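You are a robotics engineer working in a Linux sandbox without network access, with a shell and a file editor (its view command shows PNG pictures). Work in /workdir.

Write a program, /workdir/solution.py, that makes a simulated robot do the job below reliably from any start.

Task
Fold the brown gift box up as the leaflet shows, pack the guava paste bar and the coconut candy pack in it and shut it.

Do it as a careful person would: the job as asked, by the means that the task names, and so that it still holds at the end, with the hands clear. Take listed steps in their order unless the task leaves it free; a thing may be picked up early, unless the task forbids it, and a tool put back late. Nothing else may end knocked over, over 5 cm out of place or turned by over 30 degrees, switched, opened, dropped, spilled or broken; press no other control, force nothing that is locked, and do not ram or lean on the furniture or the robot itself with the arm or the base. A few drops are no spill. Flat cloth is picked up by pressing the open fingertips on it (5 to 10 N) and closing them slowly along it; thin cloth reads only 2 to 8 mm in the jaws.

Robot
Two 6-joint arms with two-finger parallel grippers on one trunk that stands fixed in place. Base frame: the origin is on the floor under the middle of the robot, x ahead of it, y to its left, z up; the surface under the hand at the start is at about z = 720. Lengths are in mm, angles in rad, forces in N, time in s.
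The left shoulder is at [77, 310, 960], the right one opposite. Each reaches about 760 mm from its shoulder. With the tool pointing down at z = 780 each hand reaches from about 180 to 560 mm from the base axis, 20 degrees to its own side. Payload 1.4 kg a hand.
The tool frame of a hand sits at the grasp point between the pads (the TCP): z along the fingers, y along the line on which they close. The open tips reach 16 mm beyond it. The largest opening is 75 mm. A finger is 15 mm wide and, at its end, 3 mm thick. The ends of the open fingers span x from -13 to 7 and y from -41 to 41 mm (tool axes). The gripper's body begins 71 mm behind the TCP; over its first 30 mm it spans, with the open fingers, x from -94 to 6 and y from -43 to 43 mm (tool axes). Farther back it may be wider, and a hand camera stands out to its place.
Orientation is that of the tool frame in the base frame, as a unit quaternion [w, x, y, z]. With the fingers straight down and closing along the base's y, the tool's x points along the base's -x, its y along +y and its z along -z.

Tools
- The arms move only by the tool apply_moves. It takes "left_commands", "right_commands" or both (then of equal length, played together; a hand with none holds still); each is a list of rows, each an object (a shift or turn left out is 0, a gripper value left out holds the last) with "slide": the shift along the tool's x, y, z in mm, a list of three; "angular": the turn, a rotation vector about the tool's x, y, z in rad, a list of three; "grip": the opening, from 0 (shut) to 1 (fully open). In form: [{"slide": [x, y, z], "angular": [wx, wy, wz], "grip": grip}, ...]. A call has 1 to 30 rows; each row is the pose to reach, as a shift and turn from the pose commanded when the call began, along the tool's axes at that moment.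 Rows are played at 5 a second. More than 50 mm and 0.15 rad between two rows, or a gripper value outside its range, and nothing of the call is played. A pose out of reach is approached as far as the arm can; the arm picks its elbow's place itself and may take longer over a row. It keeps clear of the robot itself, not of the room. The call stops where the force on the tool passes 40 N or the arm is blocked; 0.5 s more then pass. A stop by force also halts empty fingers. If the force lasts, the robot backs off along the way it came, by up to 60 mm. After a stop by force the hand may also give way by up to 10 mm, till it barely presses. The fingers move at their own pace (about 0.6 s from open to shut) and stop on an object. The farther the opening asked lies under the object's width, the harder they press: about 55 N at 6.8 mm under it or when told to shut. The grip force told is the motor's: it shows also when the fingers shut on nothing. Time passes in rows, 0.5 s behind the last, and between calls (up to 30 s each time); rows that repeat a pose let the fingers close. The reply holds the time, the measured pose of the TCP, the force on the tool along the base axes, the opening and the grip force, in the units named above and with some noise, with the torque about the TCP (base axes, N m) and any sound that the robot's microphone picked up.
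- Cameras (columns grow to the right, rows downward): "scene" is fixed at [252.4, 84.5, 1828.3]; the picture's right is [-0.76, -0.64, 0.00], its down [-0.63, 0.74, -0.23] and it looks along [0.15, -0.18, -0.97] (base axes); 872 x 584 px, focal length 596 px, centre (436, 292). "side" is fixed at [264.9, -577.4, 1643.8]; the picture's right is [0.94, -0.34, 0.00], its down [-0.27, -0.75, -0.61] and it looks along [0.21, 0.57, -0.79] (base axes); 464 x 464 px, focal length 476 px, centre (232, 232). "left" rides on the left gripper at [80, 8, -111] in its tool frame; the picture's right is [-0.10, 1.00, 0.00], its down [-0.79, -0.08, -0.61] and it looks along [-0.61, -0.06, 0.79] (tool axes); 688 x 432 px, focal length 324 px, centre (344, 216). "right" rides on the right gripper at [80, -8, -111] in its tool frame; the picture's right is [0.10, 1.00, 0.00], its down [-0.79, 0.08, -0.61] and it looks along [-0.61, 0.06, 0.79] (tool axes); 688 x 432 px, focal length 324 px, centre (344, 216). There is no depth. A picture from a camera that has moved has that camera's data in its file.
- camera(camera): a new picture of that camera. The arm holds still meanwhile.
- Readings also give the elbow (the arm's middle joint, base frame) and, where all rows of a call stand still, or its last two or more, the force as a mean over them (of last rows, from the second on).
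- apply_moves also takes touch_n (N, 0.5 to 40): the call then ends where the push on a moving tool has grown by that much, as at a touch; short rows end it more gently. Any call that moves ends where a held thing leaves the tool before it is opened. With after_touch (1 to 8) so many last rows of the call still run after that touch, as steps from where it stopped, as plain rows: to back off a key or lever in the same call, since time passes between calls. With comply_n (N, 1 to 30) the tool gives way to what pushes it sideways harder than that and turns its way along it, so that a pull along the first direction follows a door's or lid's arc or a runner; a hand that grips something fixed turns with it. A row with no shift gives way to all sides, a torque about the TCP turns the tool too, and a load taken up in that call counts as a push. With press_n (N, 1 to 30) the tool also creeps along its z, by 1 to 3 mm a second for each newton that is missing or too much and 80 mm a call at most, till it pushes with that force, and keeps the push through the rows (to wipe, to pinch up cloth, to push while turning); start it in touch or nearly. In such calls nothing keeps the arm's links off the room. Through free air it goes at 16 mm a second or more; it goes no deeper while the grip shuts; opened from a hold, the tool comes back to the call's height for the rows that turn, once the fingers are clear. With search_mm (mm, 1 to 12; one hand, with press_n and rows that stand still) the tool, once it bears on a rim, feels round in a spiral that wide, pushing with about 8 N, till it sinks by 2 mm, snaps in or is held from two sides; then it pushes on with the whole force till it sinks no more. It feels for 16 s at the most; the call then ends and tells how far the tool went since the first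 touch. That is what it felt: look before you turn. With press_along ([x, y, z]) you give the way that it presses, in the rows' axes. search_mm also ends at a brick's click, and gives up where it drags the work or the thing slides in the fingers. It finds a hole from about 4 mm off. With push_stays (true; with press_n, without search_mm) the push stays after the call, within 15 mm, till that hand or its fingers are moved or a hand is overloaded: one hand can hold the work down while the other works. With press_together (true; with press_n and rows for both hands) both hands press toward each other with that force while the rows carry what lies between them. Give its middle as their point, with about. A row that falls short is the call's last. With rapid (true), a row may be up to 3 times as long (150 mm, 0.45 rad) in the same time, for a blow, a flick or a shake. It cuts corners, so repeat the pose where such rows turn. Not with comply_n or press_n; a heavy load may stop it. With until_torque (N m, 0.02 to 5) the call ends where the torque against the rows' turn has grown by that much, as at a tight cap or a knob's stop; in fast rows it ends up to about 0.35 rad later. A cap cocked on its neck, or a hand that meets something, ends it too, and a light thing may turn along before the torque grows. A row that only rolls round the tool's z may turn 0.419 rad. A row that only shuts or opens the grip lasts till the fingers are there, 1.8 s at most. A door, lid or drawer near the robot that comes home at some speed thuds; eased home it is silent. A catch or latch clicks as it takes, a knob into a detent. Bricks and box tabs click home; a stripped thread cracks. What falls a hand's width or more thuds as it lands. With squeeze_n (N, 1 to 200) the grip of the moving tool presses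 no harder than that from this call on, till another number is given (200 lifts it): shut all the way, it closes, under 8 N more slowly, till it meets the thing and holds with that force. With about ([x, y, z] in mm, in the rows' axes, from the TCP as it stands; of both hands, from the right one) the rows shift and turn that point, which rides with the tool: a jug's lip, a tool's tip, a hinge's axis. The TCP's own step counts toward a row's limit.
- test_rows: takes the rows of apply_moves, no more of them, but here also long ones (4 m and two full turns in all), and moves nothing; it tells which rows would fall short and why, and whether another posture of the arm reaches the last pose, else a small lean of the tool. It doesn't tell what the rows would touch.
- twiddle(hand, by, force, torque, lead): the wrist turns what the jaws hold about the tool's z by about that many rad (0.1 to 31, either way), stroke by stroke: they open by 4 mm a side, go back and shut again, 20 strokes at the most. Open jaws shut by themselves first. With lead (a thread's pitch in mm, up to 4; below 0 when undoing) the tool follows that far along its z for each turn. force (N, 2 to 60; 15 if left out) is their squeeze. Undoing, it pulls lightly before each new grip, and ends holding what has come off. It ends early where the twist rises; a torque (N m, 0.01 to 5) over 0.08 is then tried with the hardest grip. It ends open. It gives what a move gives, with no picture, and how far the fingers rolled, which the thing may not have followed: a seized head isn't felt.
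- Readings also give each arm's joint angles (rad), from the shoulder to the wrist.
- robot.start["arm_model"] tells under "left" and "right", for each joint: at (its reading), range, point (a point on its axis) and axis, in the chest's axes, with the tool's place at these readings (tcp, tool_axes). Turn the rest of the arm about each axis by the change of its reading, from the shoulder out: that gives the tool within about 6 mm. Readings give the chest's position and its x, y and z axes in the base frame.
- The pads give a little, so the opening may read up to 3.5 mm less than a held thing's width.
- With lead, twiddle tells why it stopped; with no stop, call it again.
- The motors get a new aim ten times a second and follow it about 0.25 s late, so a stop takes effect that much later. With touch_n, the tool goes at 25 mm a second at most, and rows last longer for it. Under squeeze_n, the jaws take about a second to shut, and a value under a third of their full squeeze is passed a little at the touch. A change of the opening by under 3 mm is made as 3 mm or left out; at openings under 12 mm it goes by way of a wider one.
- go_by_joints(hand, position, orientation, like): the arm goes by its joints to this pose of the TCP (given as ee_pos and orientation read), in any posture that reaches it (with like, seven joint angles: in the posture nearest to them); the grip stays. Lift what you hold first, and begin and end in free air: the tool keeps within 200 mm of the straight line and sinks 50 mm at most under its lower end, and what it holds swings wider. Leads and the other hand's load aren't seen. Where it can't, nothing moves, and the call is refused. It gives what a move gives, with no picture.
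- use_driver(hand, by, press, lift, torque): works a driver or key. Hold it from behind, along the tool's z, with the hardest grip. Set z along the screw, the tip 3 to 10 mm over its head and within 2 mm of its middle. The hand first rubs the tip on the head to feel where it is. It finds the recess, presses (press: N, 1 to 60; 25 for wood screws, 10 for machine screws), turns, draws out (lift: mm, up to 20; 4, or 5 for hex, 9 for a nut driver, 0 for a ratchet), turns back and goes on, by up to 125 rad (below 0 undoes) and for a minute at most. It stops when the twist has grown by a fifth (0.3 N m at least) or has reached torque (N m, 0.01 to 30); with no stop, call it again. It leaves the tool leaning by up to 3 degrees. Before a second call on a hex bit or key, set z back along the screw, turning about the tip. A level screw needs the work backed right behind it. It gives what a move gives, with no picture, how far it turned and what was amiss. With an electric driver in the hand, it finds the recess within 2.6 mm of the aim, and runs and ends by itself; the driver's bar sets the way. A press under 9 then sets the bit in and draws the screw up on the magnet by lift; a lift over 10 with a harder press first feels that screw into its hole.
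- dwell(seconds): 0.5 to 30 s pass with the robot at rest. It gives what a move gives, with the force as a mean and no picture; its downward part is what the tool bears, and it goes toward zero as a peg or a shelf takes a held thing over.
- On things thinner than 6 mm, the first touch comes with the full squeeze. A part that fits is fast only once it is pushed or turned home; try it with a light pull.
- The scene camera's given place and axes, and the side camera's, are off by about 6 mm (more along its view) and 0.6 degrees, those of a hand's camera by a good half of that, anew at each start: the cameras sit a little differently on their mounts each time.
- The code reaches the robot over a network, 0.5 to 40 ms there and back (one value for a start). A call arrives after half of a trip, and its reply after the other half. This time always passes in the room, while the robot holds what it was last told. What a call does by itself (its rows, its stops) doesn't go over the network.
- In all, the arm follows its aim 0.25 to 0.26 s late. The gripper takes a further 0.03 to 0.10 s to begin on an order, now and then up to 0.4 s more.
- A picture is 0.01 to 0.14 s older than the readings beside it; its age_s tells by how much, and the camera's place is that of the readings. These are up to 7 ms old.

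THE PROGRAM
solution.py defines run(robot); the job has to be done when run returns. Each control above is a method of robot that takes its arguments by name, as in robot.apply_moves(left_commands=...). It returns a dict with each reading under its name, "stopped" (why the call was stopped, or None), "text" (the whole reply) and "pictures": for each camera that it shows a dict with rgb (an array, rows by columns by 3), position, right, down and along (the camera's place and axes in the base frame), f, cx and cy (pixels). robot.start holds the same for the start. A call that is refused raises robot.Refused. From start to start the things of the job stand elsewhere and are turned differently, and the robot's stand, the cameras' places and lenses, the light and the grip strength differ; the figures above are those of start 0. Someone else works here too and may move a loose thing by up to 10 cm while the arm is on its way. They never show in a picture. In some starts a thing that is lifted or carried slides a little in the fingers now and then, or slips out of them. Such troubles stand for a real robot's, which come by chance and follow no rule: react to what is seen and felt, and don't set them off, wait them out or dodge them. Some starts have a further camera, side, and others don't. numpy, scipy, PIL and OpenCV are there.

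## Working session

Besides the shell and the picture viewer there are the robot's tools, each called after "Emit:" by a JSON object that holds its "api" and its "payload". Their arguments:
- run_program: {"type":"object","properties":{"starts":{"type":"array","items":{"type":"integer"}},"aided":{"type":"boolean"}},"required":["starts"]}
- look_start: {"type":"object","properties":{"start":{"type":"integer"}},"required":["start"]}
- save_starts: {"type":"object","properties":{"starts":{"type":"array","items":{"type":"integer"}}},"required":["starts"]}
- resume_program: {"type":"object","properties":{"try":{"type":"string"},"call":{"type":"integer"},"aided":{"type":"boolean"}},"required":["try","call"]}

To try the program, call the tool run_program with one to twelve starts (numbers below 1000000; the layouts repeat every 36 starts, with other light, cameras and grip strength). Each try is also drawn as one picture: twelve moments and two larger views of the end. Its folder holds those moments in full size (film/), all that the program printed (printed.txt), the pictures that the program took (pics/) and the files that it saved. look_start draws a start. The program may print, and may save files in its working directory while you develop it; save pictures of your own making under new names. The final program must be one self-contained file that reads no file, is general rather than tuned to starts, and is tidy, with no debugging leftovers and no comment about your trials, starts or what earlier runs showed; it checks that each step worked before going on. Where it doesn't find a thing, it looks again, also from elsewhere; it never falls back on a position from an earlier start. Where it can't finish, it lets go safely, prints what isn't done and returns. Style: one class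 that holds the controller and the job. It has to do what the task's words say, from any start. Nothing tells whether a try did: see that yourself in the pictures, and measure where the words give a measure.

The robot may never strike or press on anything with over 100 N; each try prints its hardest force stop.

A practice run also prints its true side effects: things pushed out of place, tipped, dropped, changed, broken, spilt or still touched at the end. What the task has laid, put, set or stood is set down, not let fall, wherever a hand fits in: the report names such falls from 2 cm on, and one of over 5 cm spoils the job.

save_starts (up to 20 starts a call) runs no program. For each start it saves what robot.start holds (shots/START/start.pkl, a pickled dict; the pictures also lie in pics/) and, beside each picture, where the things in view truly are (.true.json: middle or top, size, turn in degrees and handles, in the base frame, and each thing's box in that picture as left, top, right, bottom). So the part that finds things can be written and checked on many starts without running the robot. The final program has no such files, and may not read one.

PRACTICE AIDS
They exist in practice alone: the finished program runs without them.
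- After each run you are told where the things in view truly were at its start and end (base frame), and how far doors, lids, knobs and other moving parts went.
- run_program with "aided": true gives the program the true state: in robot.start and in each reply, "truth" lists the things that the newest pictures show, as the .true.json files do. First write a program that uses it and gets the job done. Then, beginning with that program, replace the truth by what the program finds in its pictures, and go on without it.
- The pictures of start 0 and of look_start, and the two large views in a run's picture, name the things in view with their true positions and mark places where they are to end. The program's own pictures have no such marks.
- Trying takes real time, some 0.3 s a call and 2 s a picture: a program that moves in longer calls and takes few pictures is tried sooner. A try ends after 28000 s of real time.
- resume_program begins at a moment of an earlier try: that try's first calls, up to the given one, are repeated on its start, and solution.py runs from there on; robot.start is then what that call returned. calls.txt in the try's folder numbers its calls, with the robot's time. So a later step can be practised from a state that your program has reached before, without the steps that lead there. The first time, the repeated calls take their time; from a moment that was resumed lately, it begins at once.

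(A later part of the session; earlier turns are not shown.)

```bash
cd /workdir; cat src/c_vision.py src/d_sight.py
```

```text
    # ---- Vision. A thing is a dict with its shape, its pose on the table and its creases' angles.

    def frames(self, thing):
        """The pose of each panel, as a map from the flat blank's coordinates."""
        shape, poses = thing['shape'], {}
        for name, (parent, point, (x, y), _) in shape['panels'].items():
            if parent is None:
                poses[name] = thing['pose'] @ frame(np.eye(3), (0, 0, shape['half']))
            else:
                rotation = turn(np.radians(thing['angles'][name]) * np.array([y, -x, 0]))
                poses[name] = poses[parent] @ frame(rotation, (*point, 0), (*point, 0))
        return np.array(list(poses.values()))

    @staticmethod
    def inside(shape, local):
        """How far points (panel, point, xy) lie outside their panels' outlines."""
        planes = shape['planes']
        return (local[..., :2] @ planes[:, :, :2].transpose(0, 2, 1) + planes[:, None, :, 2]).max(-1)

    def distance(self, thing, points):
        poses = self.frames(thing)
        local = (points - poses[:, None, :3, 3]) @ poses[:, :3, :3]
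        beside = np.maximum(self.inside(thing['shape'], local), 0)
        return np.hypot(beside, np.maximum(np.abs(local[..., 2]) - thing['shape']['half'], 0)).min(0)

    def view(self, camera):
        """Takes a picture and prepares it for fitting."""
        return self.prepare(camera, self.take(self.robot.camera(camera=camera))['pictures'][camera])

    def prepare(self, camera, picture):
        rgb = cv2.GaussianBlur(picture['rgb'].astype(np.float32), (0, 0), 0.9)
        log = np.log(rgb + 8)
        warm, green = log[..., 0] - log[..., 2], log[..., 1] - (log[..., 0] + log[..., 2]) / 2
        light = log.mean(-1)
        blue = warm < np.percentile(warm, 20)
        level = np.median(light[blue])

        def ramp(value, low, high):
            return np.clip((value - low) / (high - low), 0, 1)

        plain = ramp(np.abs(green - 0.03), 0.17, 0.09)
        table = ramp(warm, 0.0, -0.13) * plain
        card = ramp(warm, 0.2, 0.4) * plain
        red, teal = ramp(green, -0.07, -0.15), ramp(green, 0.09, 0.15) * ramp(warm, 0.25, 0.1)
        white = ramp(light - level, 0.2, 0.4) * ramp(np.abs(warm - 0.08), 0.28, 0.18)
        evidence = {'box': card - np.maximum.reduce([table, red, teal, 0.5 * white]), 'table': table}
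        for name, own, other in zip(PACKS, (red, teal), (teal, red)):
            evidence[name] = np.maximum(own, 0.6 * white) - np.maximum.reduce([table, other, card])
        scale = cv2.blur(rgb.mean(-1), (7, 7))[..., None] + 15
        given = frame(axes(picture['along'], np.array(picture['down'], float)), picture['position'])
        pose = self.camera_pose(camera, self.pose.get(camera, given))
        balls = np.vstack([self.balls(hand, self.q[hand], self.opening(hand)) for hand in HANDS])
        balls = balls[norm(balls[:, :3] - pose[:3, 3]) > balls[:, 3] + 30]
        view = dict(camera=camera, pose=pose, given=given, f=picture['f'], log=log, evidence=evidence, balls=balls,
                    centre=np.array([picture['cx'], picture['cy']]) - 0.5, clear=np.ones(light.shape, np.uint8),
                    slopes=[np.gradient(rgb, axis=axis) / scale for axis in (1, 0)])
        depths = (balls[:, :3] - pose[:3, 3]) @ pose[:3, 2]
        for pixel, radius, depth in zip(project(view, balls[:, :3]), balls[:, 3], depths):
            if depth > 20:
                cv2.circle(view['clear'], pixel.astype(int).tolist(), int((1.15 * radius + 1) * view['f'] / depth), 0, -1)
        return view

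    def camera_pose(self, camera, pose):
        """The true pose of a camera, from its hand's pose or from the pose that is given for it."""
        if camera in HANDS:
            return pose @ twist(self.error[camera][12:], TIP) @ self.mount[camera]
        return pose @ twist(self.error.get(camera, np.zeros(6)), np.zeros(3))

    @staticmethod
    def hidden(view, points):
        """Whether an arm stands between the camera and each point."""
        eye = view['pose'][:3, 3]
        centres, radii = view['balls'][:, :3] - eye, view['balls'][:, 3]
        along = unit(points - eye) @ centres.T
        miss = (centres ** 2).sum(1) - along ** 2
        return ((miss < (1.15 * radii + 1) ** 2) & (along > 0) & (along < norm(points - eye)[:, None] + radii)).any(1)

    def edges(self, view, thing):
        """The points of the thing's edges that the camera should see, and their normals in the picture."""
        shape, poses, eye = thing['shape'], self.frames(thing), view['pose'][:3, 3]
        owner = shape['owner']
        rotations = poses[owner, :3, :3]
        points = np.einsum('nij,nj->ni', rotations, shape['points']) + poses[owner, :3, 3]
        outward, face = np.einsum('nij,nj->ni', rotations, shape['normals']), rotations[:, :, 2]
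        across = unit(cross(cross(face, outward), points - eye))
        across *= np.sign((across * outward).sum(1))[:, None]
        points += shape['half'] * np.sign((across * face).sum(1))[:, None] * face
        pixels = project(view, points)
        depth = (points - eye) @ view['pose'][:3, 2]
        keep = (depth > 40) & (np.abs(pixels - view['centre']) < view['centre'] - 5).all(1)
        keep[keep] = ~self.hidden(view, points[keep])
        owner, points, across, face, pixels, depth = (v[keep] for v in (owner, points, across, face, pixels, depth))
        origin = ((eye - poses[:, None, :3, 3]) @ poses[:, :3, :3])

        def first_hit(offset):
            rays = points + across * (offset * depth / view['f'] + 0.5)[:, None] - eye
            local = rays @ poses[:, :3, :3]
            reach = -origin[..., 2] / (local[..., 2] + 1e-9)
            hit = (reach > 0) & (self.inside(shape, origin + reach[..., None] * local) <= 0)
            hit[owner, np.arange(len(owner))] = False
            gap = np.where(hit, (reach - 1) * norm(rays), np.inf)
            return gap.min(0), gap.argmin(0)

        (near, behind), (far, _) = first_hit(2), first_hit(6)
        free = np.isinf(near) & np.isinf(far)
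        parallel = np.abs((face * poses[behind, :3, 2]).sum(1)) > 0.85
        inner = np.isfinite(near) & (near > -6) & ~(parallel & (near < 10))
        keep = (free | inner) & (first_hit(-1)[0] > -8)
        normals = unit(across @ view['pose'][:3, :2])
        return dict(owner=owner[keep], points=points[keep], pixels=pixels[keep], normals=normals[keep],
                    free=free[keep])

    @staticmethod
    def contrast(view, name, edges, offsets):
        """How much each edge point, shifted by each offset along its normal, looks like an edge."""
        normal = edges['normals'][:, None]
        spots = edges['pixels'][:, None] + offsets[:, None] * normal
        gx, gy = (sample(slope, spots) for slope in view['slopes'])
        nx, ny = normal[..., :1], normal[..., 1:]
        strength = norm(gx * nx + gy * ny) - 0.7 * norm(gx * ny - gy * nx)
        within, beyond = (sample(view['evidence'][name], spots + s * normal) for s in (-2.5, 2.5))
        fits = np.where(edges['free'][:, None], (within - beyond) / 1.2, np.minimum(within, beyond) + 0.4)
        return np.maximum(strength, 0) * np.clip(fits, 0, 1)

    def fit(self, views, name, thing, spread, ranges, shift=(0, 0), slack=None):
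        """Moves the thing, its creases and the cameras till its edges lie on those in the pictures.

        spread: how far each crease's angle may be off; shift: the same for the thing's place (mm,
        degrees); slack: the same for each view's camera. Returns the thing, and for each view the
        camera's pose, the pictures' weight on that pose and the number of edge points found.
        """
        shape = thing['shape']
        slack = slack or [(1e-3, 1e-3)] * len(views)
        creases = [shape['names'].index(crease) for crease in spread]
        sigma = np.r_[shift[0], shift[0], np.radians([shift[1], *spread.values()]),
                      np.repeat(np.array(slack) * (1, np.pi / 180), 3)] + 1e-6
        first, x = 3 + len(spread), np.zeros(len(sigma))
        pivot = thing['pose'][:3, 3]

        def state():
            angles = {crease: thing['angles'][crease] + d for crease, d in zip(spread, np.degrees(x[3:]))}
            pose = twist(np.r_[x[:2], 0, 0, 0, x[2]], pivot) @ thing['pose']
            cameras = [twist(step, at(view['pose'], FOCUS)) @ view['pose']
                       for step, view in zip(x[first:].reshape(-1, 6), views)]
            return {**thing, 'pose': pose, 'angles': {**thing['angles'], **angles}}, cameras

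        for reach in ranges:
            now, cameras = state()
            poses, rows, misses, weights, counts = self.frames(now), [], [], [], []
            for i, (view, camera) in enumerate(zip(views, cameras)):
                view = {**view, 'pose': camera}
                edges = self.edges(view, now)
                counts.append(0)
                if len(edges['free']) < 5:
                    continue
                offsets = np.arange(-reach - 1.5, reach + 1.6, 0.5)
                strength = self.contrast(view, name, edges, offsets)
                best = (strength * (1 - 0.6 * (offsets / (reach + 2)) ** 2)).argmax(1)
                peak = strength[np.arange(len(best)), best]
                share = np.maximum(strength - 0.6 * peak[:, None], 0) * (np.abs(offsets - offsets[best, None]) < 2.1)
                weight = np.clip((peak - 0.02) / 0.05, 0, 1) * np.where(edges['free'], 1, 0.3 * (reach < 7))
                local = at(inv(camera), edges['points'])
                normal = edges['normals']
                pull = np.c_[normal, -(normal * local[:, :2]).sum(1) / local[:, 2]] @ camera[:3, :3].T
                pull *= view['f'] / local[:, 2:]
                row = np.zeros((len(pull), len(x)))
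                row[:, :2], row[:, 2] = pull[:, :2], cross(edges['points'] - pivot, pull)[:, 2]
                for column, k in enumerate(creases, 3):
                    _, point, (dx, dy), _ = shape['panels'][shape['names'][k]]
                    moment = cross(edges['points'] - at(poses[k], (*point, 0)), pull)
                    row[:, column] = moment @ poses[k, :3, :3] @ (dy, -dx, 0) * shape['moves'][edges['owner'], k]
                centre = at(camera, FOCUS)
                row[:, first + 6 * i:first + 6 * i + 6] = -np.c_[pull, cross(edges['points'] - centre, pull)]
                rows.append(row)
                misses.append(share @ offsets / (share.sum(1) + 1e-9))
                weights.append(weight)
                counts[-1] = int((weight * (np.abs(misses[-1]) < 1.5)).sum())
            if not rows:
                normal_matrix = np.zeros((len(x), len(x)))
                break
            jacobian, miss, weight = np.vstack(rows), np.concatenate(misses), np.concatenate(weights)
            step = np.zeros(len(x))
            for _ in range(6):
                robust = weight / (1 + ((miss - jacobian @ step) / (0.5 + reach / 5)) ** 2) / (2 + reach)
                normal_matrix = jacobian.T @ (robust[:, None] * jacobian)
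                step = np.linalg.solve(normal_matrix + np.diag(sigma ** -2.0),
                                       jacobian.T @ (robust * miss) - x / sigma ** 2)
            x += step
        now, cameras = state()
        blocks = [normal_matrix[k:k + 6, k:k + 6] for k in range(first, len(x), 6)]
        return now, list(zip(cameras, blocks, counts))

    def agreement(self, views, name, thing):
        """How well the thing's silhouette and edges agree with the pictures."""
        outlines = [at(pose, np.c_[outline, np.zeros(len(outline))])
                    for pose, (*_, outline) in zip(self.frames(thing), thing['shape']['panels'].values())]
        total = 0
        for view in views:
            mask = np.zeros_like(view['clear'])
            for outline in outlines:
                cv2.fillPoly(mask, [np.round(4 * project(view, outline)).astype(np.int32)], 1, shift=2)
            pixel = norm(thing['pose'][:3, 3] - view['pose'][:3, 3]) / view['f']
            total += view['evidence'][name][mask & view['clear'] > 0].sum() * pixel ** 2 / 30
            edges = self.edges(view, thing)
            if len(edges['free']):
                strength = self.contrast(view, name, edges, np.arange(-1.5, 1.6, 0.75)).max(1)
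                total += (np.clip((strength - 0.03) / 0.08, 0, 1) - np.where(edges['free'], 0.5, 0.3)).sum()
        return total

    def sweep(self, views, box, creases):
        """Tries each crease over its whole range, and changes it where the pictures clearly speak for that."""
        best = self.agreement(views, 'box', box)
        for _ in range(3):
            before = box
            for crease in creases:
                low, high = CREASE_RANGES[crease.split()[-1]]
                trials = [{**box, 'angles': {**box['angles'], crease: angle}} for angle in np.arange(low, high, 4.0)]
                scores = [self.agreement(views, 'box', trial) for trial in trials]
                if max(scores) > best + 7:
                    box, best = trials[np.argmax(scores)], max(scores)
            if box is before:
                break
        return box

    def plan_view(self, view, name, height=0.0):
        """A layer of evidence as seen on a level plane, on the table's map; 0 where an arm hides it."""
        points = np.dstack([MAP, np.full(MAP.shape[:2], TABLE + height)])
        layer = sample(view['evidence'][name], project(view, points))
        layer[(points - view['pose'][:3, 3]) @ view['pose'][:3, 2] < 30] = 0
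        return layer * ~self.hidden(view, points.reshape(-1, 3)).reshape(layer.shape)

    def search(self, view, name, thing, yaws, allowed=None):
        """Looks for the thing all over the table; returns its best pose and how well that matches."""
        height = 2 * thing['shape']['half']
        layer, eye = self.plan_view(view, name, height), view['pose'][:3, 3]
        if allowed is not None:
            layer = np.where(allowed, layer, np.minimum(layer, 0))
        size = 76 if name == 'box' else 22
        layer = cv2.copyMakeBorder(layer.astype(np.float32), *[size] * 4, cv2.BORDER_CONSTANT, value=0)
        x, y, _ = place_of(thing['pose'])
        best = -1.0, thing['pose']
        for yaw in yaws:
            mask = np.zeros((2 * size + 1,) * 2, np.uint8)
            poses = self.frames({**thing, 'pose': on_table(x, y, yaw)})
            for pose, (*_, outline) in zip(poses, thing['shape']['panels'].values()):
                rays = at(pose, np.c_[outline, np.full(len(outline), thing['shape']['half'])]) - eye
                shadow = (eye + rays * (TABLE + height - eye[2]) / rays[:, 2:])[:, :2] - (x, y)
                cv2.fillPoly(mask, [np.round((shadow[:, ::-1] / CELL + size) * 4).astype(np.int32)], 1, shift=2)
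            rim = cv2.dilate(mask, np.ones((9, 9), np.uint8)) - mask
            template = (mask - 0.6 * rim).astype(np.float32)
            score = cv2.matchTemplate(layer, template / np.abs(template).sum(), cv2.TM_CCORR)
            spot = np.unravel_index(score.argmax(), score.shape)
            if score[spot] > best[0]:
                best = score[spot], on_table(*MAP[spot], yaw)
        return best[1], best[0]

    def survey(self, view):
        """Finds the table's edges and the foot of the leaflet."""
        blue = self.plan_view(view, 'table') > 0.5
        bright = sample(view['log'].mean(-1), project(view, np.dstack([MAP, np.full(blue.shape, TABLE)])))
        blue &= bright > np.median(bright[blue]) - 0.5
        blue = cv2.morphologyEx(blue.astype(np.uint8), cv2.MORPH_OPEN, np.ones((4, 4), np.uint8)) > 0
        xs, ys = MAP[:, 0, 0], MAP[0, :, 1]
        front = xs[np.argmax(blue[:, np.abs(ys) < 450].mean(1) > 0.15)]
        sideways = ys[blue[(xs > front) & (xs < front + 300)].mean(0) > 0.15]
        points = np.c_[MAP.reshape(-1, 2), np.full(blue.size, TABLE)]
        covered = np.zeros(blue.size, bool)
        for thing in self.things.values():
            near = norm(points - thing['pose'][:3, 3]) < 300
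            covered[near] |= self.distance(thing, points[near]) < 14
        covered = (covered | self.hidden(view, points)).reshape(blue.shape)
        rest = ~blue & ~covered & (bright > np.median(bright[blue]) - 0.4) & (MAP[..., 0] > front + 380)
        rest &= (MAP[..., 0] < front + 560) & (np.abs(MAP[..., 1]) < 400)
        rest = cv2.morphologyEx(rest.astype(np.uint8), cv2.MORPH_OPEN, np.ones((5, 5), np.uint8))
        count, labels, stats, _ = cv2.connectedComponentsWithStats(rest)
        leaflet = front + 430, -330, 330
        if count > 1 and stats[1:, 4].max() > 600:
            cells = MAP[labels == 1 + stats[1:, 4].argmax()]
            foot = np.percentile(cells[:, 0], 0.5)
            low = cells[cells[:, 0] < foot + 90, 1]
            leaflet = foot, min(low.min(), low.max() - 440), max(low.max(), low.min() + 440)
        sideways = [*sideways, *(self.table['sides'] if self.table else ())]
        self.table = dict(front=front, sides=(min(sideways), max(sideways)), leaflet=leaflet)


    # ---- Calibration: the flat blank is the target that ties the cameras and both arms together.

    def find_fingertips(self, hand, views):
        """Corrects the hand camera's mount by where it sees the open fingers."""
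        points, tangents = [], []
        for side in (1, -1):
            corners = FINGER_OUTLINE * (1, side, 1) + (0, side * self.opening(hand) / 2, 0)
            for a, b, count in zip(corners, corners[1:], (14, 6, 8, 8)):
                points += list(a + np.linspace(0.15, 0.85, count)[:, None] * (b - a))
                tangents += [unit(b - a)] * count
        view = {**views[0], 'pose': self.mount[hand]}
        gx, gy = (np.mean([v['slopes'][axis] for v in views], 0) for axis in (0, 1))

        def score(shifts):
            shifted = np.array(points) + np.atleast_2d(shifts)[:, None]
            pixels = project(view, shifted)
            along = unit(project(view, shifted + tangents) - pixels)
            slope = sample(gx, pixels) * along[..., 1:] - sample(gy, pixels) * along[..., :1]
            return np.sqrt(norm(slope) + 1e-3).mean(-1)

        across = np.arange(-9, 9.1, 0.6)
        shifts = np.stack(np.meshgrid(across, across, np.arange(-9, 9.1, 1.5)), -1).reshape(-1, 3)
        shifts = shifts @ self.mount[hand][:3, :3].T
        rough = shifts[score(shifts).argmax()]
        simplex = rough + 0.6 * np.eye(4, 3)
        self.mount[hand][:3, 3] -= minimize(lambda shift: -score(shift)[0], rough, method='Nelder-Mead',
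                                            options=dict(initial_simplex=simplex, xatol=0.02)).x

    def sighting(self, view):
        """The camera's pose relative to the flat blank, with its weight; None if too little is seen."""
        box, camera = self.box, view['camera']
        yaws = place_of(box['pose'])[2] + np.arange(-9, 10, 3)
        near = norm(MAP - box['pose'][:2, 3]) < 380
        guess = box['pose'] @ inv(self.search(view, 'box', box, yaws, near)[0]) @ view['pose']
        if camera in HANDS:
            trials = [self.fit([{**view, 'pose': pose}], 'box', box, {}, (30, 20, 12, 8, 5, 3, 3), slack=[(25, 6)])
                      for pose in (view['pose'], guess)]
            noise = np.repeat((1.0, 0.005), 3)
        else:
            trials = [self.fit([view], 'box', box, {}, (5, 3, 3), slack=[(10, 0.8)])]
            noise = np.repeat((0.3, 0.0002), 3)
        pose, weight, count = max((trial[1][0] for trial in trials), key=lambda found: found[2])
        if count < max(50, 0.6 * self.edges({**view, 'pose': pose}, box)['free'].sum()):
            return None
        spread = np.linalg.inv(weight + 1e-6 * np.eye(6)) + np.diag(noise ** 2)
        joints = self.q[camera] - self.error[camera][:6] if camera in HANDS else None
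        return dict(camera=camera, joints=joints, given=view['given'], seen=inv(box['pose']) @ pose,
                    weight=np.linalg.cholesky(np.linalg.inv(spread)).T)

    def adjust(self):
        """Fits the errors of the arms and the cameras to all sightings."""
        sigma = np.r_[ERROR_SPREAD, ERROR_SPREAD, 7, 7, 7, np.radians([0.6] * 3)]

        def misses(x):
            errors = x[:len(sigma)] * sigma
            self.error = dict(left=errors[:18], right=errors[18:36], scene=errors[36:])
            parts = [x[:len(sigma)]]
            for (place, sightings), shift in zip(self.sightings, x[len(sigma):].reshape(-1, 3)):
                blank = on_table(*place + shift)
                for sighting in sightings:
                    camera, seen = sighting['camera'], blank @ sighting['seen']
                    pose = sighting['given']
                    if camera in HANDS:
                        pose = self.chain(camera, sighting['joints'] + self.error[camera][:6])[0]
                    pose = self.camera_pose(camera, pose)
                    miss = sighting['weight'] @ np.r_[at(pose, FOCUS) - at(seen, FOCUS),
                                                      turn_of(pose[:3, :3] @ seen[:3, :3].T)]
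                    parts.append(miss / (1 + miss @ miss / 30) ** 0.25)
            return np.concatenate(parts)

        x = least_squares(misses, np.zeros(len(sigma) + 3 * len(self.sightings)), method='lm', ftol=1e-4).x
        misses(x)
        self.box['pose'] = on_table(*self.sightings[-1][0] + x[-3:])
        self.calibrated = {hand: self.error[hand].copy() for hand in HANDS}
        self.update_poses()

    def viewpoint(self, hand, azimuth, tilt, roll, height):
        """A pose with this lean from which the hand's camera sees the blank, or None."""
        s = SIGN[hand]
        rotation = lean(s * azimuth, tilt, s * roll)
        camera = frame(rotation, (0, 0, height), TIP) @ self.mount[hand]
        ahead = camera[:2, 3] + camera[:2, 2] * min(camera[2, 3] / max(-camera[2, 2], 0.01), 330)
        ideal = at(self.box['pose'], (0, 30, 0))[:2] - ahead
        for share in np.arange(0, 0.9, 0.1):
            pose = frame(rotation, (*ideal + share * ((400, -s * 150) - ideal), TABLE + height), TIP)
            q, margin = self.posture(hand, pose)
            if margin > 0.08 and self.clearance(hand, q, OPEN) > 25:
                return pose
        return None

    def calibrate(self, leans):
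        """Looks at the flat blank from several poses of each hand."""
        self.observe()
        place, sightings = place_of(self.box['pose']), []
        for hand in HANDS:
            views = []
            for entry in leans:
                pose = self.viewpoint(hand, *entry)
                if pose is not None:
                    self.travel(hand, pose, OPEN)
                    self.wait(0.5)
                    views.append(self.view(hand))
                    sightings.append(self.sighting(views[-1]))
            if views and not self.sightings:
                self.find_fingertips(hand, views)
            self.withdraw(hand, wide=True)
        before = self.box['pose']
        scene = self.observe()[0]
        moved = np.abs(place_of(inv(before) @ self.box['pose'])).max() > 2.5
        sightings = [sighting for sighting in sightings + [self.sighting(scene)] if sighting]
        cameras = [sighting['camera'] for sighting in sightings]
        if moved or 'scene' not in cameras or min(map(cameras.count, HANDS)) < 3:
            raise Setback('the blank moved or was not seen well')
        self.sightings.append((place, sightings))
        self.adjust()

    # ---- Keeping track of the things.

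    def observe(self, *hands, unsure=()):
        """Updates the box from new pictures, and each given arm's model for the place where it stands.

        unsure: the creases that may have changed much.
        """
        for hand in hands:
            if hand != self.holder():
                self.error[hand] = self.calibrated[hand].copy()
        self.update_poses()
        views = [self.view(camera) for camera in ('scene', *hands)]
        self.fit_box(views, unsure)
        self.scene = views[0]
        if self.grasp:
            self.grasp['crease'] = inv(self.pose[self.holder()]) @ self.hinge('front', 0)
        return views

    def fit_box(self, views, unsure):
        box, scene = self.box, views[0]
        if not self.grasp:
            yaws = place_of(box['pose'])[2] + np.arange(-40, 41, 5)
            poses = box['pose'], self.search(scene, 'box', box, yaws, norm(MAP - box['pose'][:2, 3]) < 420)[0]
            trials = [self.fit([scene], 'box', {**box, 'pose': pose}, {}, (6, 4, 3), (8, 5)) for pose in poses]
            box = max(trials, key=lambda trial: trial[1][0][2])[0]
        for ranges in ((10, 6, 4, 3, 3), (6, 4, 3)):
            spread = {name: 4 for name, angle in box['angles'].items() if angle and name not in self.fixed()}
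            slack = [(1e-3, 1e-3)] + [(2.5, 0.7)] * (len(views) - 1)
            fitted, cameras = self.fit(views, 'box', box, spread, ranges, (4, 2), slack)
            seen = [{**view, 'pose': pose} for view, (pose, _, _) in zip(views, cameras)]
            box, unsure = self.sweep(seen, fitted, [name for name in unsure if name not in self.fixed()]), ()
            if box is fitted:
                break
        self.box.update(box)
        for view, (pose, _, _) in zip(views[1:], cameras[1:]):
            if view['camera'] != self.holder():
                self.correct_arm(view['camera'], pose @ inv(view['pose']))

    def fixed(self):
        """The creases that a hand or a locked side wall holds at a known angle."""
        names = ['front'] * bool(self.grasp or self.latched) + ['back'] * bool(self.latched)
        return names + [f'{side} {name}' for side in self.latched for name in SIDE_CREASES]

    def correct_arm(self, hand, change):
        base = self.arm[hand]['points'][0]
        pose = change @ twist(self.error[hand][6:12], base)
        self.error[hand][6:12] = np.r_[at(pose, base) - base, turn_of(pose[:3, :3])]
        self.update_poses()

    def look_again(self, *hands):
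        """A last look before a hand touches the box; a box that has been moved calls for a new approach."""
        before = self.box['pose']
        self.observe(*hands)
        if np.abs(place_of(inv(before) @ self.box['pose'])).max() > 10:
            raise Setback('the box has been moved')

    def spot_pack(self, name, view, near=None):
        """Looks for a pack in a picture; returns it and how well it matches."""
        foot, low, high = self.table['leaflet']
        x, y = MAP[..., 0], MAP[..., 1]
        allowed = (x > self.table['front']) & (x < foot + 150 * ((y < low - 30) | (y > high + 30)))
        if near is not None:
            allowed &= norm(MAP - near) < 200
        pack = dict(shape=SHAPES[name], pose=on_table(*(near if near is not None else (450, 0)), 0), angles={})
        pack['pose'], score = self.search(view, name, pack, range(0, 180, 10), allowed)
        ranges = (12, 8, 5, 3) if view['camera'] in HANDS else (4, 3, 3)
        return self.fit([view], name, pack, {}, ranges, (8, 6))[0], score

    def find_pack(self, name):
        """Searches with the fixed cameras, then with the hands' from several places."""
        best = self.spot_pack(name, self.scene)
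        hands = HANDS[::1 if name == next(iter(PACKS)) else -1]
        looks = [(hand, y) for y in (330, 130, 500) for hand in hands if hand != self.holder()]
        for camera, y in looks + [('side', 0)] * ('side' in self.robot.start['pictures']):
            if best[1] > 0.62:
                break
            if camera in HANDS:
                self.travel(camera, frame(lean(180, 12), (370, -SIGN[camera] * y, 930), TIP), OPEN)
            best = max(best, self.spot_pack(name, self.view(camera)), key=lambda found: found[1])
            if camera in HANDS:
                self.withdraw(camera, wide=True)
        if best[1] < 0.42:
            raise Setback(f'the {name} is not to be seen')
        self.things[name] = best[0]

    def explore(self):
        """Finds the blank, the table, the leaflet and the packs, and calibrates the arms roughly."""
        scene = self.prepare('scene', self.robot.start['pictures']['scene'])
        for again in (False, True):
            if again:
                self.withdraw(*HANDS, wide=True)
                scene = self.view('scene')
            self.box['pose'], score = self.search(scene, 'box', self.box, range(0, 360, 6))
            self.survey(scene)
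        if score < 0.45:
            raise Setback('the blank is not to be seen')
        self.calibrate(ROUGH_LEANS)
        self.survey(self.scene)
```

```bash
cd /workdir; cat src/e_blank.py
```

```text
    # ---- Places on the box.

    def hinge(self, name, angle=None, box=None, **others):
        """The frame on a crease: x along it, y out along the panel, z off the panel's inner face."""
        box = box or self.box
        angles = {**box['angles'], **others, **({} if angle is None else {name: angle})}
        _, point, (x, y), _ = BOX['panels'][name]
        panel = self.frames({**box, 'angles': angles})[BOX['names'].index(name)]
        return panel @ frame(np.array([(y, x, 0), (-x, y, 0), (0, 0, 1)], float), (*point, 0))

    def on_box(self, rotation, point, anchor=TIP):
        return self.box['pose'] @ frame(rotation, point, anchor)

    def angle(self, name):
        return self.box['angles'][name]

    def expect(self, **angles):
        self.box['angles'] = {**self.box['angles'], **angles}

    def flat_place(self):
        """Where the blank lies for its first folds: with the lid toward the leading hand."""
        s, x = SIGN[self.lead], min(max(386, self.table['front'] + 55), self.table['leaflet'][0] - 236)
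        return np.array([x, s * (8 - 1.15 * max(x - 386, 0)), 270 - 90 * s])

    def work_place(self):
        """Where the box stands for all else: with the front wall toward the robot."""
        return np.array([min(max(425, self.table['front'] + 75), self.table['leaflet'][0] - 175), 0, 270])

    def offset_from(self, place):
        change = place - place_of(self.box['pose'])
        return np.r_[change[:2], wrap(change[2])]

    def lies_at(self, place, distance, angle):
        change = self.offset_from(place)
        return norm(change[:2]) < distance and abs(change[2]) < angle

    # ---- The flat blank.

    def stroke_path(self, length):
        """Poses that take the blank toward its place, clear of the trunk, the leaflet and the table's edge."""
        start, change = place_of(self.box['pose']), self.offset_from(self.flat_place())
        change[2] *= 1.1
        shares = np.linspace(0, 1, 9)
        places = start + shares[:, None] * change * length * min(1, 60 / (abs(change[2]) + 1e-6))
        spans = np.array([BOX['points'] @ rz(yaw)[0] for yaw in places[:, 2]])
        low = np.maximum(self.table['front'] + 50, 150 - spans.min(1))
        high = self.table['leaflet'][0] - 12 - spans.max(1)
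        excess = np.minimum(np.maximum(places[:, 0], low), high) - places[:, 0]
        places[:, 0] += excess - excess[0] * (1 - shares)
        return [on_table(*place) for place in places]

    def stroke_holds(self, path):
        """For each hand, a spot on the blank to press on and a lean that suit the whole stroke."""
        options = {hand: [] for hand in HANDS}
        for spot in STROKE_SPOTS:
            track = np.array([at(pose, (*spot, 3)) for pose in path[::4]])
            if track[:, 0].min() < self.table['front'] + 22 or self.distance(self.box, track[:1] - (0, 0, 2)) > 3:
                continue
            for hand, s in SIGN.items():
                for azimuth, tilt, roll in ((80, 22, 90), (80, 22, 0), (40, 35, 0)):
                    rotation = lean(s * azimuth, tilt, s * roll)
                    margin = self.reachable(hand, [frame(rotation, point, TIP) for point in track[::2]], 0)
                    if margin > 10:
                        options[hand].append((spot, rotation, track, min(margin, 40)))

        def merit(pair):
            left, right = pair
            return min(left[3], right[3]) + min((left[2] - right[2])[:, 1].min(), 220)

        for pair in sorted(itertools.product(*options.values()), key=merit, reverse=True)[:12]:
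            gaps = []
            for k in range(3):
                a, b = (self.balls(hand, self.posture(hand, frame(rotation, track[k], TIP))[0], 0)
                        for hand, (_, rotation, track, _) in zip(HANDS, pair))
                gaps.append(ball_gap(a, b))
            if min(gaps) > 30 and norm(np.subtract(pair[0][0], pair[1][0])) > 120:
                return {hand: option[:2] for hand, option in zip(HANDS, pair)}
        return None

    def stroke(self):
        """Slides and turns the blank under one fingertip of each hand."""
        for length in (1, 0.6, 0.3):
            path = self.stroke_path(length)
            holds = self.stroke_holds(path)
            if holds:
                break
        else:
            raise Setback('the blank is out of reach')

        tracks = {hand: np.array([at(pose, (*spot, 3)) for pose in path]) for hand, (spot, _) in holds.items()}

        def keys(*stages):
            result = {hand: [] for hand in HANDS}
            for (hand, track), (k, height, press, drag, rows) in itertools.product(tracks.items(), stages):
                pose = frame(holds[hand][1], track[k] + (0, 0, height), TIP)
                weight = min(10, 50 / norm((self.bearing(hand, pose, 1) - pose)[:3, 3]))
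                force = weight * (drag * unit(np.gradient(track, axis=0))[k] - (0, 0, press))
                result[hand].append((self.pushing(hand, pose, force), 0, rows))
            return result

        for hand, ((pose, *_),) in keys((0, 45, 0, 0, 1)).items():
            self.travel(hand, pose, 0)
        self.look_again()
        self.move_hands(keys((0, 12, 0, 0, 1), (0, 0, 0, 0, 3), (0, 0, 1, 0, 3)))
        goals = {hand: at(self.pose[hand], TIP) + track[-1] - track[0] for hand, track in tracks.items()}
        self.move_hands(keys(*[(k, 0, 1, 0.5, 1) for k in range(9)]), step=15)
        for _ in range(2):
            for hand, track in tracks.items():
                track += np.clip(goals[hand] - at(self.pose[hand], TIP), -15, 15) * (1, 1, 0)
            self.move_hands(keys((8, 0, 1, 0.5, 3)))
        for hand, track in tracks.items():
            track[-1, :2] = at(self.pose[hand], TIP)[:2]
        self.move_hands(keys((8, 0, 0, 0, 3), (8, 70, 0, 0, 1)))
        self.box['pose'] = path[-1]
        self.withdraw(*HANDS)
        self.observe()

    def pinch_up(self, name):
        """Pinches a flat panel between its edge and its crease, and tips it up."""
        hand, s = self.lead, SIGN[self.lead]
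        along, flip, top, span = {'front': (-40 * s, s, 50, 62.5), 'tuck': (0, -s, 42, 58.0)}[name]
        wide = min(OPEN, span + 14)
        inset = wide - span - 6

        def key(height, tilt, width, inset, weight=0, share=0.0, rows=1, squeeze=0):
            rotation = rx(tilt) @ ry(-3 * flip) @ axes((0, 0, -1), (0, flip, 0))
            pose = self.hinge(name, 0) @ frame(rotation, (along, -inset, height), finger(-flip, width))
            return self.bearing(hand, pose, weight, finger(flip, (2 * share - 1) * width)), width - squeeze, rows

        self.travel(hand, key(70, -2.5, wide, inset)[0], wide)
        self.move(hand, key(22, -2.5, wide, inset, rows=5))
        self.look_again(hand)
        self.move(hand, key(10, -2.5, wide, inset), key(1, -2.5, wide, inset, rows=4),
                  key(1, -2.5, wide, inset, 16, 0.25, rows=5), step=5)
        widths = list(np.arange(wide - 3, span - 5.6, -3))
        self.move(hand, *[key(1, -2.5, width, min(inset, width - span + 2.5), 16, 0.25)
                          for width in widths + widths[-1:]])
        self.move(hand, *[key(1 + 3 * cos_sin(tilt)[1], tilt, span - 4.5, -3, 21, rows=2, squeeze=1)
                          for tilt in np.linspace(0, top, top // 6 + 1)])
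        self.wait(3)
        self.move(hand, (self.aim[hand], OPEN, 3))
        self.move(hand, key(2, top, OPEN, 3), key(6, top - 6, OPEN, 9), key(8, 8, OPEN, 9), key(80, 8, OPEN, 5))
        self.expect(**{name: 0.45 * top})
        self.withdraw(hand)
        self.observe(*HANDS, unsure=[name])

    def raise_back(self):
        """One hand pins the floor; the other ploughs under the lid and bends the back wall far over."""
        hand, helper, s = self.lead, OTHER[self.lead], SIGN[self.lead]

        def pin(height, weight=0, rows=1):
            pose = self.on_box(lean(90, 48, -90 * s), (0, -26 - 1.11 * height, 3 + height))
            return self.bearing(helper, pose, weight), 0, rows

        def key(point, tilt=63, force=(0, 0), rows=1):
            crease = self.hinge('back', 0)
            pose = crease @ frame(rx(-tilt) @ axes((0, 0, -1), (0, -s, 0)), (0, *point), TIP)
            return self.pushing(hand, pose, crease[:3, :3] @ (0, *force)), 0, rows

        def arc(angle, force=0, rows=1, radius=54):
            return key(radius * cos_sin(angle) + 3 * cos_sin(angle - 90), 63 - 0.3 * max(angle - 70, 0),
                       -force * cos_sin(angle - 78), rows)

        self.travel(helper, pin(50)[0], 0)
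        self.travel(hand, key((260, 60), 50)[0], 0)
        self.look_again(*HANDS)
        self.move(helper, pin(12), pin(0, rows=3), pin(0, 26, rows=6))
        self.move(hand, key((250, 20), 53), key((235, 5), 54), key((195, 5), 57))
        self.move(hand, key((150, 30)), key((115, 70)), step=12)
        self.track(hand, *[arc(angle, radius=radius) for angle, radius in
                           ((48, 112), (62, 96), (76, 82), (90, 70), (104, 60), (117, 55), (128, 54))], gain=0.8)
        for angle, force in ((135, 5), (141, 10), (147, 14), (151, 17), (155, 20), (158, 23), (161, 26), (163, 30)):
            self.move(hand, arc(angle, force, 4))
            _, out, up = at(inv(self.hinge('back', 0)) @ self.pose[hand], TIP)
            if np.degrees(np.arctan2(up, out)) > 150:
                break
        self.wait(4)
        self.move(hand, arc(150, rows=5), *map(arc, (140, 125, 110, 95, 80, 70)), key((80, 45)),
                  key((150, 60), 55), step=12)
        self.move(helper, pin(0, rows=5), pin(80))
        ears = [f'{side} back ear' for side in HANDS]
        self.expect(back=89, lid=-4, **dict.fromkeys(ears, -24))
        self.withdraw(*HANDS)
        self.observe(*HANDS, unsure=['back', 'lid', *ears])

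    # ---- Holding the box by its front wall.

    def holder(self):
        return self.grasp and self.grasp['hand']

    def wall_pose(self, angle, pitch=None, height=0, grasp=None):
        """The holding hand's pose for an angle of the front wall."""
        grasp = grasp or self.grasp
        rotation = self.hinge('front', pitch or angle, grasp['box'])[:3, :3] @ grasp['rotation']
        return frame(rotation, at(self.hinge('front', angle, grasp['box']), grasp['point']) + (0, 0, height), TIP)

    def wall_key(self, angle, weight=0, height=0, rows=1, width=0):
        hand = self.holder()
        pose = self.bearing(hand, self.wall_pose(angle, height=height), weight)
        return self.chain(hand, self.ik(hand, pose)[0] + self.grasp['give'])[0], width, rows

    def work_wall(self, *keys, step=8):
        """Moves the holding hand; the box follows it."""
        hand = self.holder()
        self.move(hand, *keys, step=step)
        if not 0.8 < self.opening(hand) < 5:
            raise Setback('the front wall is not in the fingers')
        crease = self.pose[hand] @ self.grasp['crease']
        yaw = place_of(crease)[2] + 180
        self.box['pose'] = on_table(*crease[:2, 3] + 51.5 * cos_sin(yaw + 90), yaw)

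    def grip_wall(self, hand):
        """Grips the front wall's rim and stands the wall upright."""
        s, angle = SIGN[hand], self.angle('front')
        sideways = abs(self.offset_from(self.work_place())[2]) > 55
        along, flip, beta = (-20 * s, -s, 5 * s) if sideways else (-52 * s, s, 29 * s)
        pitch = angle if sideways else max(angle, min(angle + 20, 60))
        width = 24 + 0.8 * (pitch - angle)
        grasp = dict(hand=hand, box=self.box, give=0, point=(along, 46 if angle > 80 else 42, 0),
                     rotation=rz(beta) @ axes((0, -1, 0), (0, 0, -flip)))
        self.travel(hand, backed(self.wall_pose(angle, pitch, grasp=grasp), 55), width)
        self.look_again(hand)
        angle = self.angle('front')
        pose = self.wall_pose(angle, pitch, grasp=grasp)
        self.track(hand, (backed(pose, 25), width), (pose, width), step=12)
        self.grasp = dict(grasp, box=dict(self.box))
        self.grasp['crease'] = inv(self.wall_pose(angle)) @ self.hinge('front', 0)
        self.move(hand, (self.wall_pose((angle + pitch) / 2, pitch), width / 2, 2), (self.wall_pose(pitch), 0, 6),
                  squeeze_n=200)
        self.work_wall(*[self.wall_key(a, 6) for a in np.linspace(pitch, 90, 2 + int(abs(90 - pitch) / 10))], step=20)
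        self.expect(front=89)

    def carry_box(self, place):
        """Drags the box by its front wall."""
        hand, box = self.holder(), self.grasp['box']
        start = place_of(box['pose'])
        change = np.r_[place[:2] - start[:2], wrap(place[2] - start[2])]
        keys = []
        for share in np.linspace(0, 1, 7)[1:]:
            box['pose'] = on_table(*start + share * change)
            keys.append(self.wall_key(85, 2))
        self.work_wall(*keys, self.wall_key(85, height=1.5, rows=3), step=10)
        for _ in range(2):
            self.grasp['give'] += self.ik(hand, self.wall_pose(85, height=1.5))[0] - self.q[hand]
            self.work_wall(self.wall_key(85, height=1.5, rows=4))

    def release_box(self):
        hand = self.holder()
        if hand:
            locked = bool(self.latched)
            angle, width = (89, 26) if locked else (55, 36)
            self.move(hand, self.wall_key(89 if locked else 85, 2, rows=3))
            self.grasp['give'] *= locked
            self.move(hand, self.wall_key(angle, 1), self.wall_key(angle, rows=4, width=width),
                      (backed(self.wall_pose(angle), 60), width), step=15)
            self.grasp = None
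            self.expect(front=89 if locked else 46)
            self.withdraw(hand)
            self.observe(hand, unsure=['front'])

    def hold_box(self, hand):
        """Has this hand hold the box down at the work place."""
        if self.holder() == hand:
            return
        self.release_box()
        goal = self.work_place()
        if abs(self.offset_from(goal)[2]) > 55:
            self.grip_wall(hand)
            self.carry_box(np.r_[min(goal[0] + 15, self.flat_place()[0] + 60), 0, 270 + 32 * SIGN[hand]])
            self.release_box()
        self.grip_wall(hand)
        if not self.lies_at(goal, 14, 4):
            self.carry_box(goal)
        self.work_wall(self.wall_key(90, 20, rows=5))
        self.observe(OTHER[hand])
```

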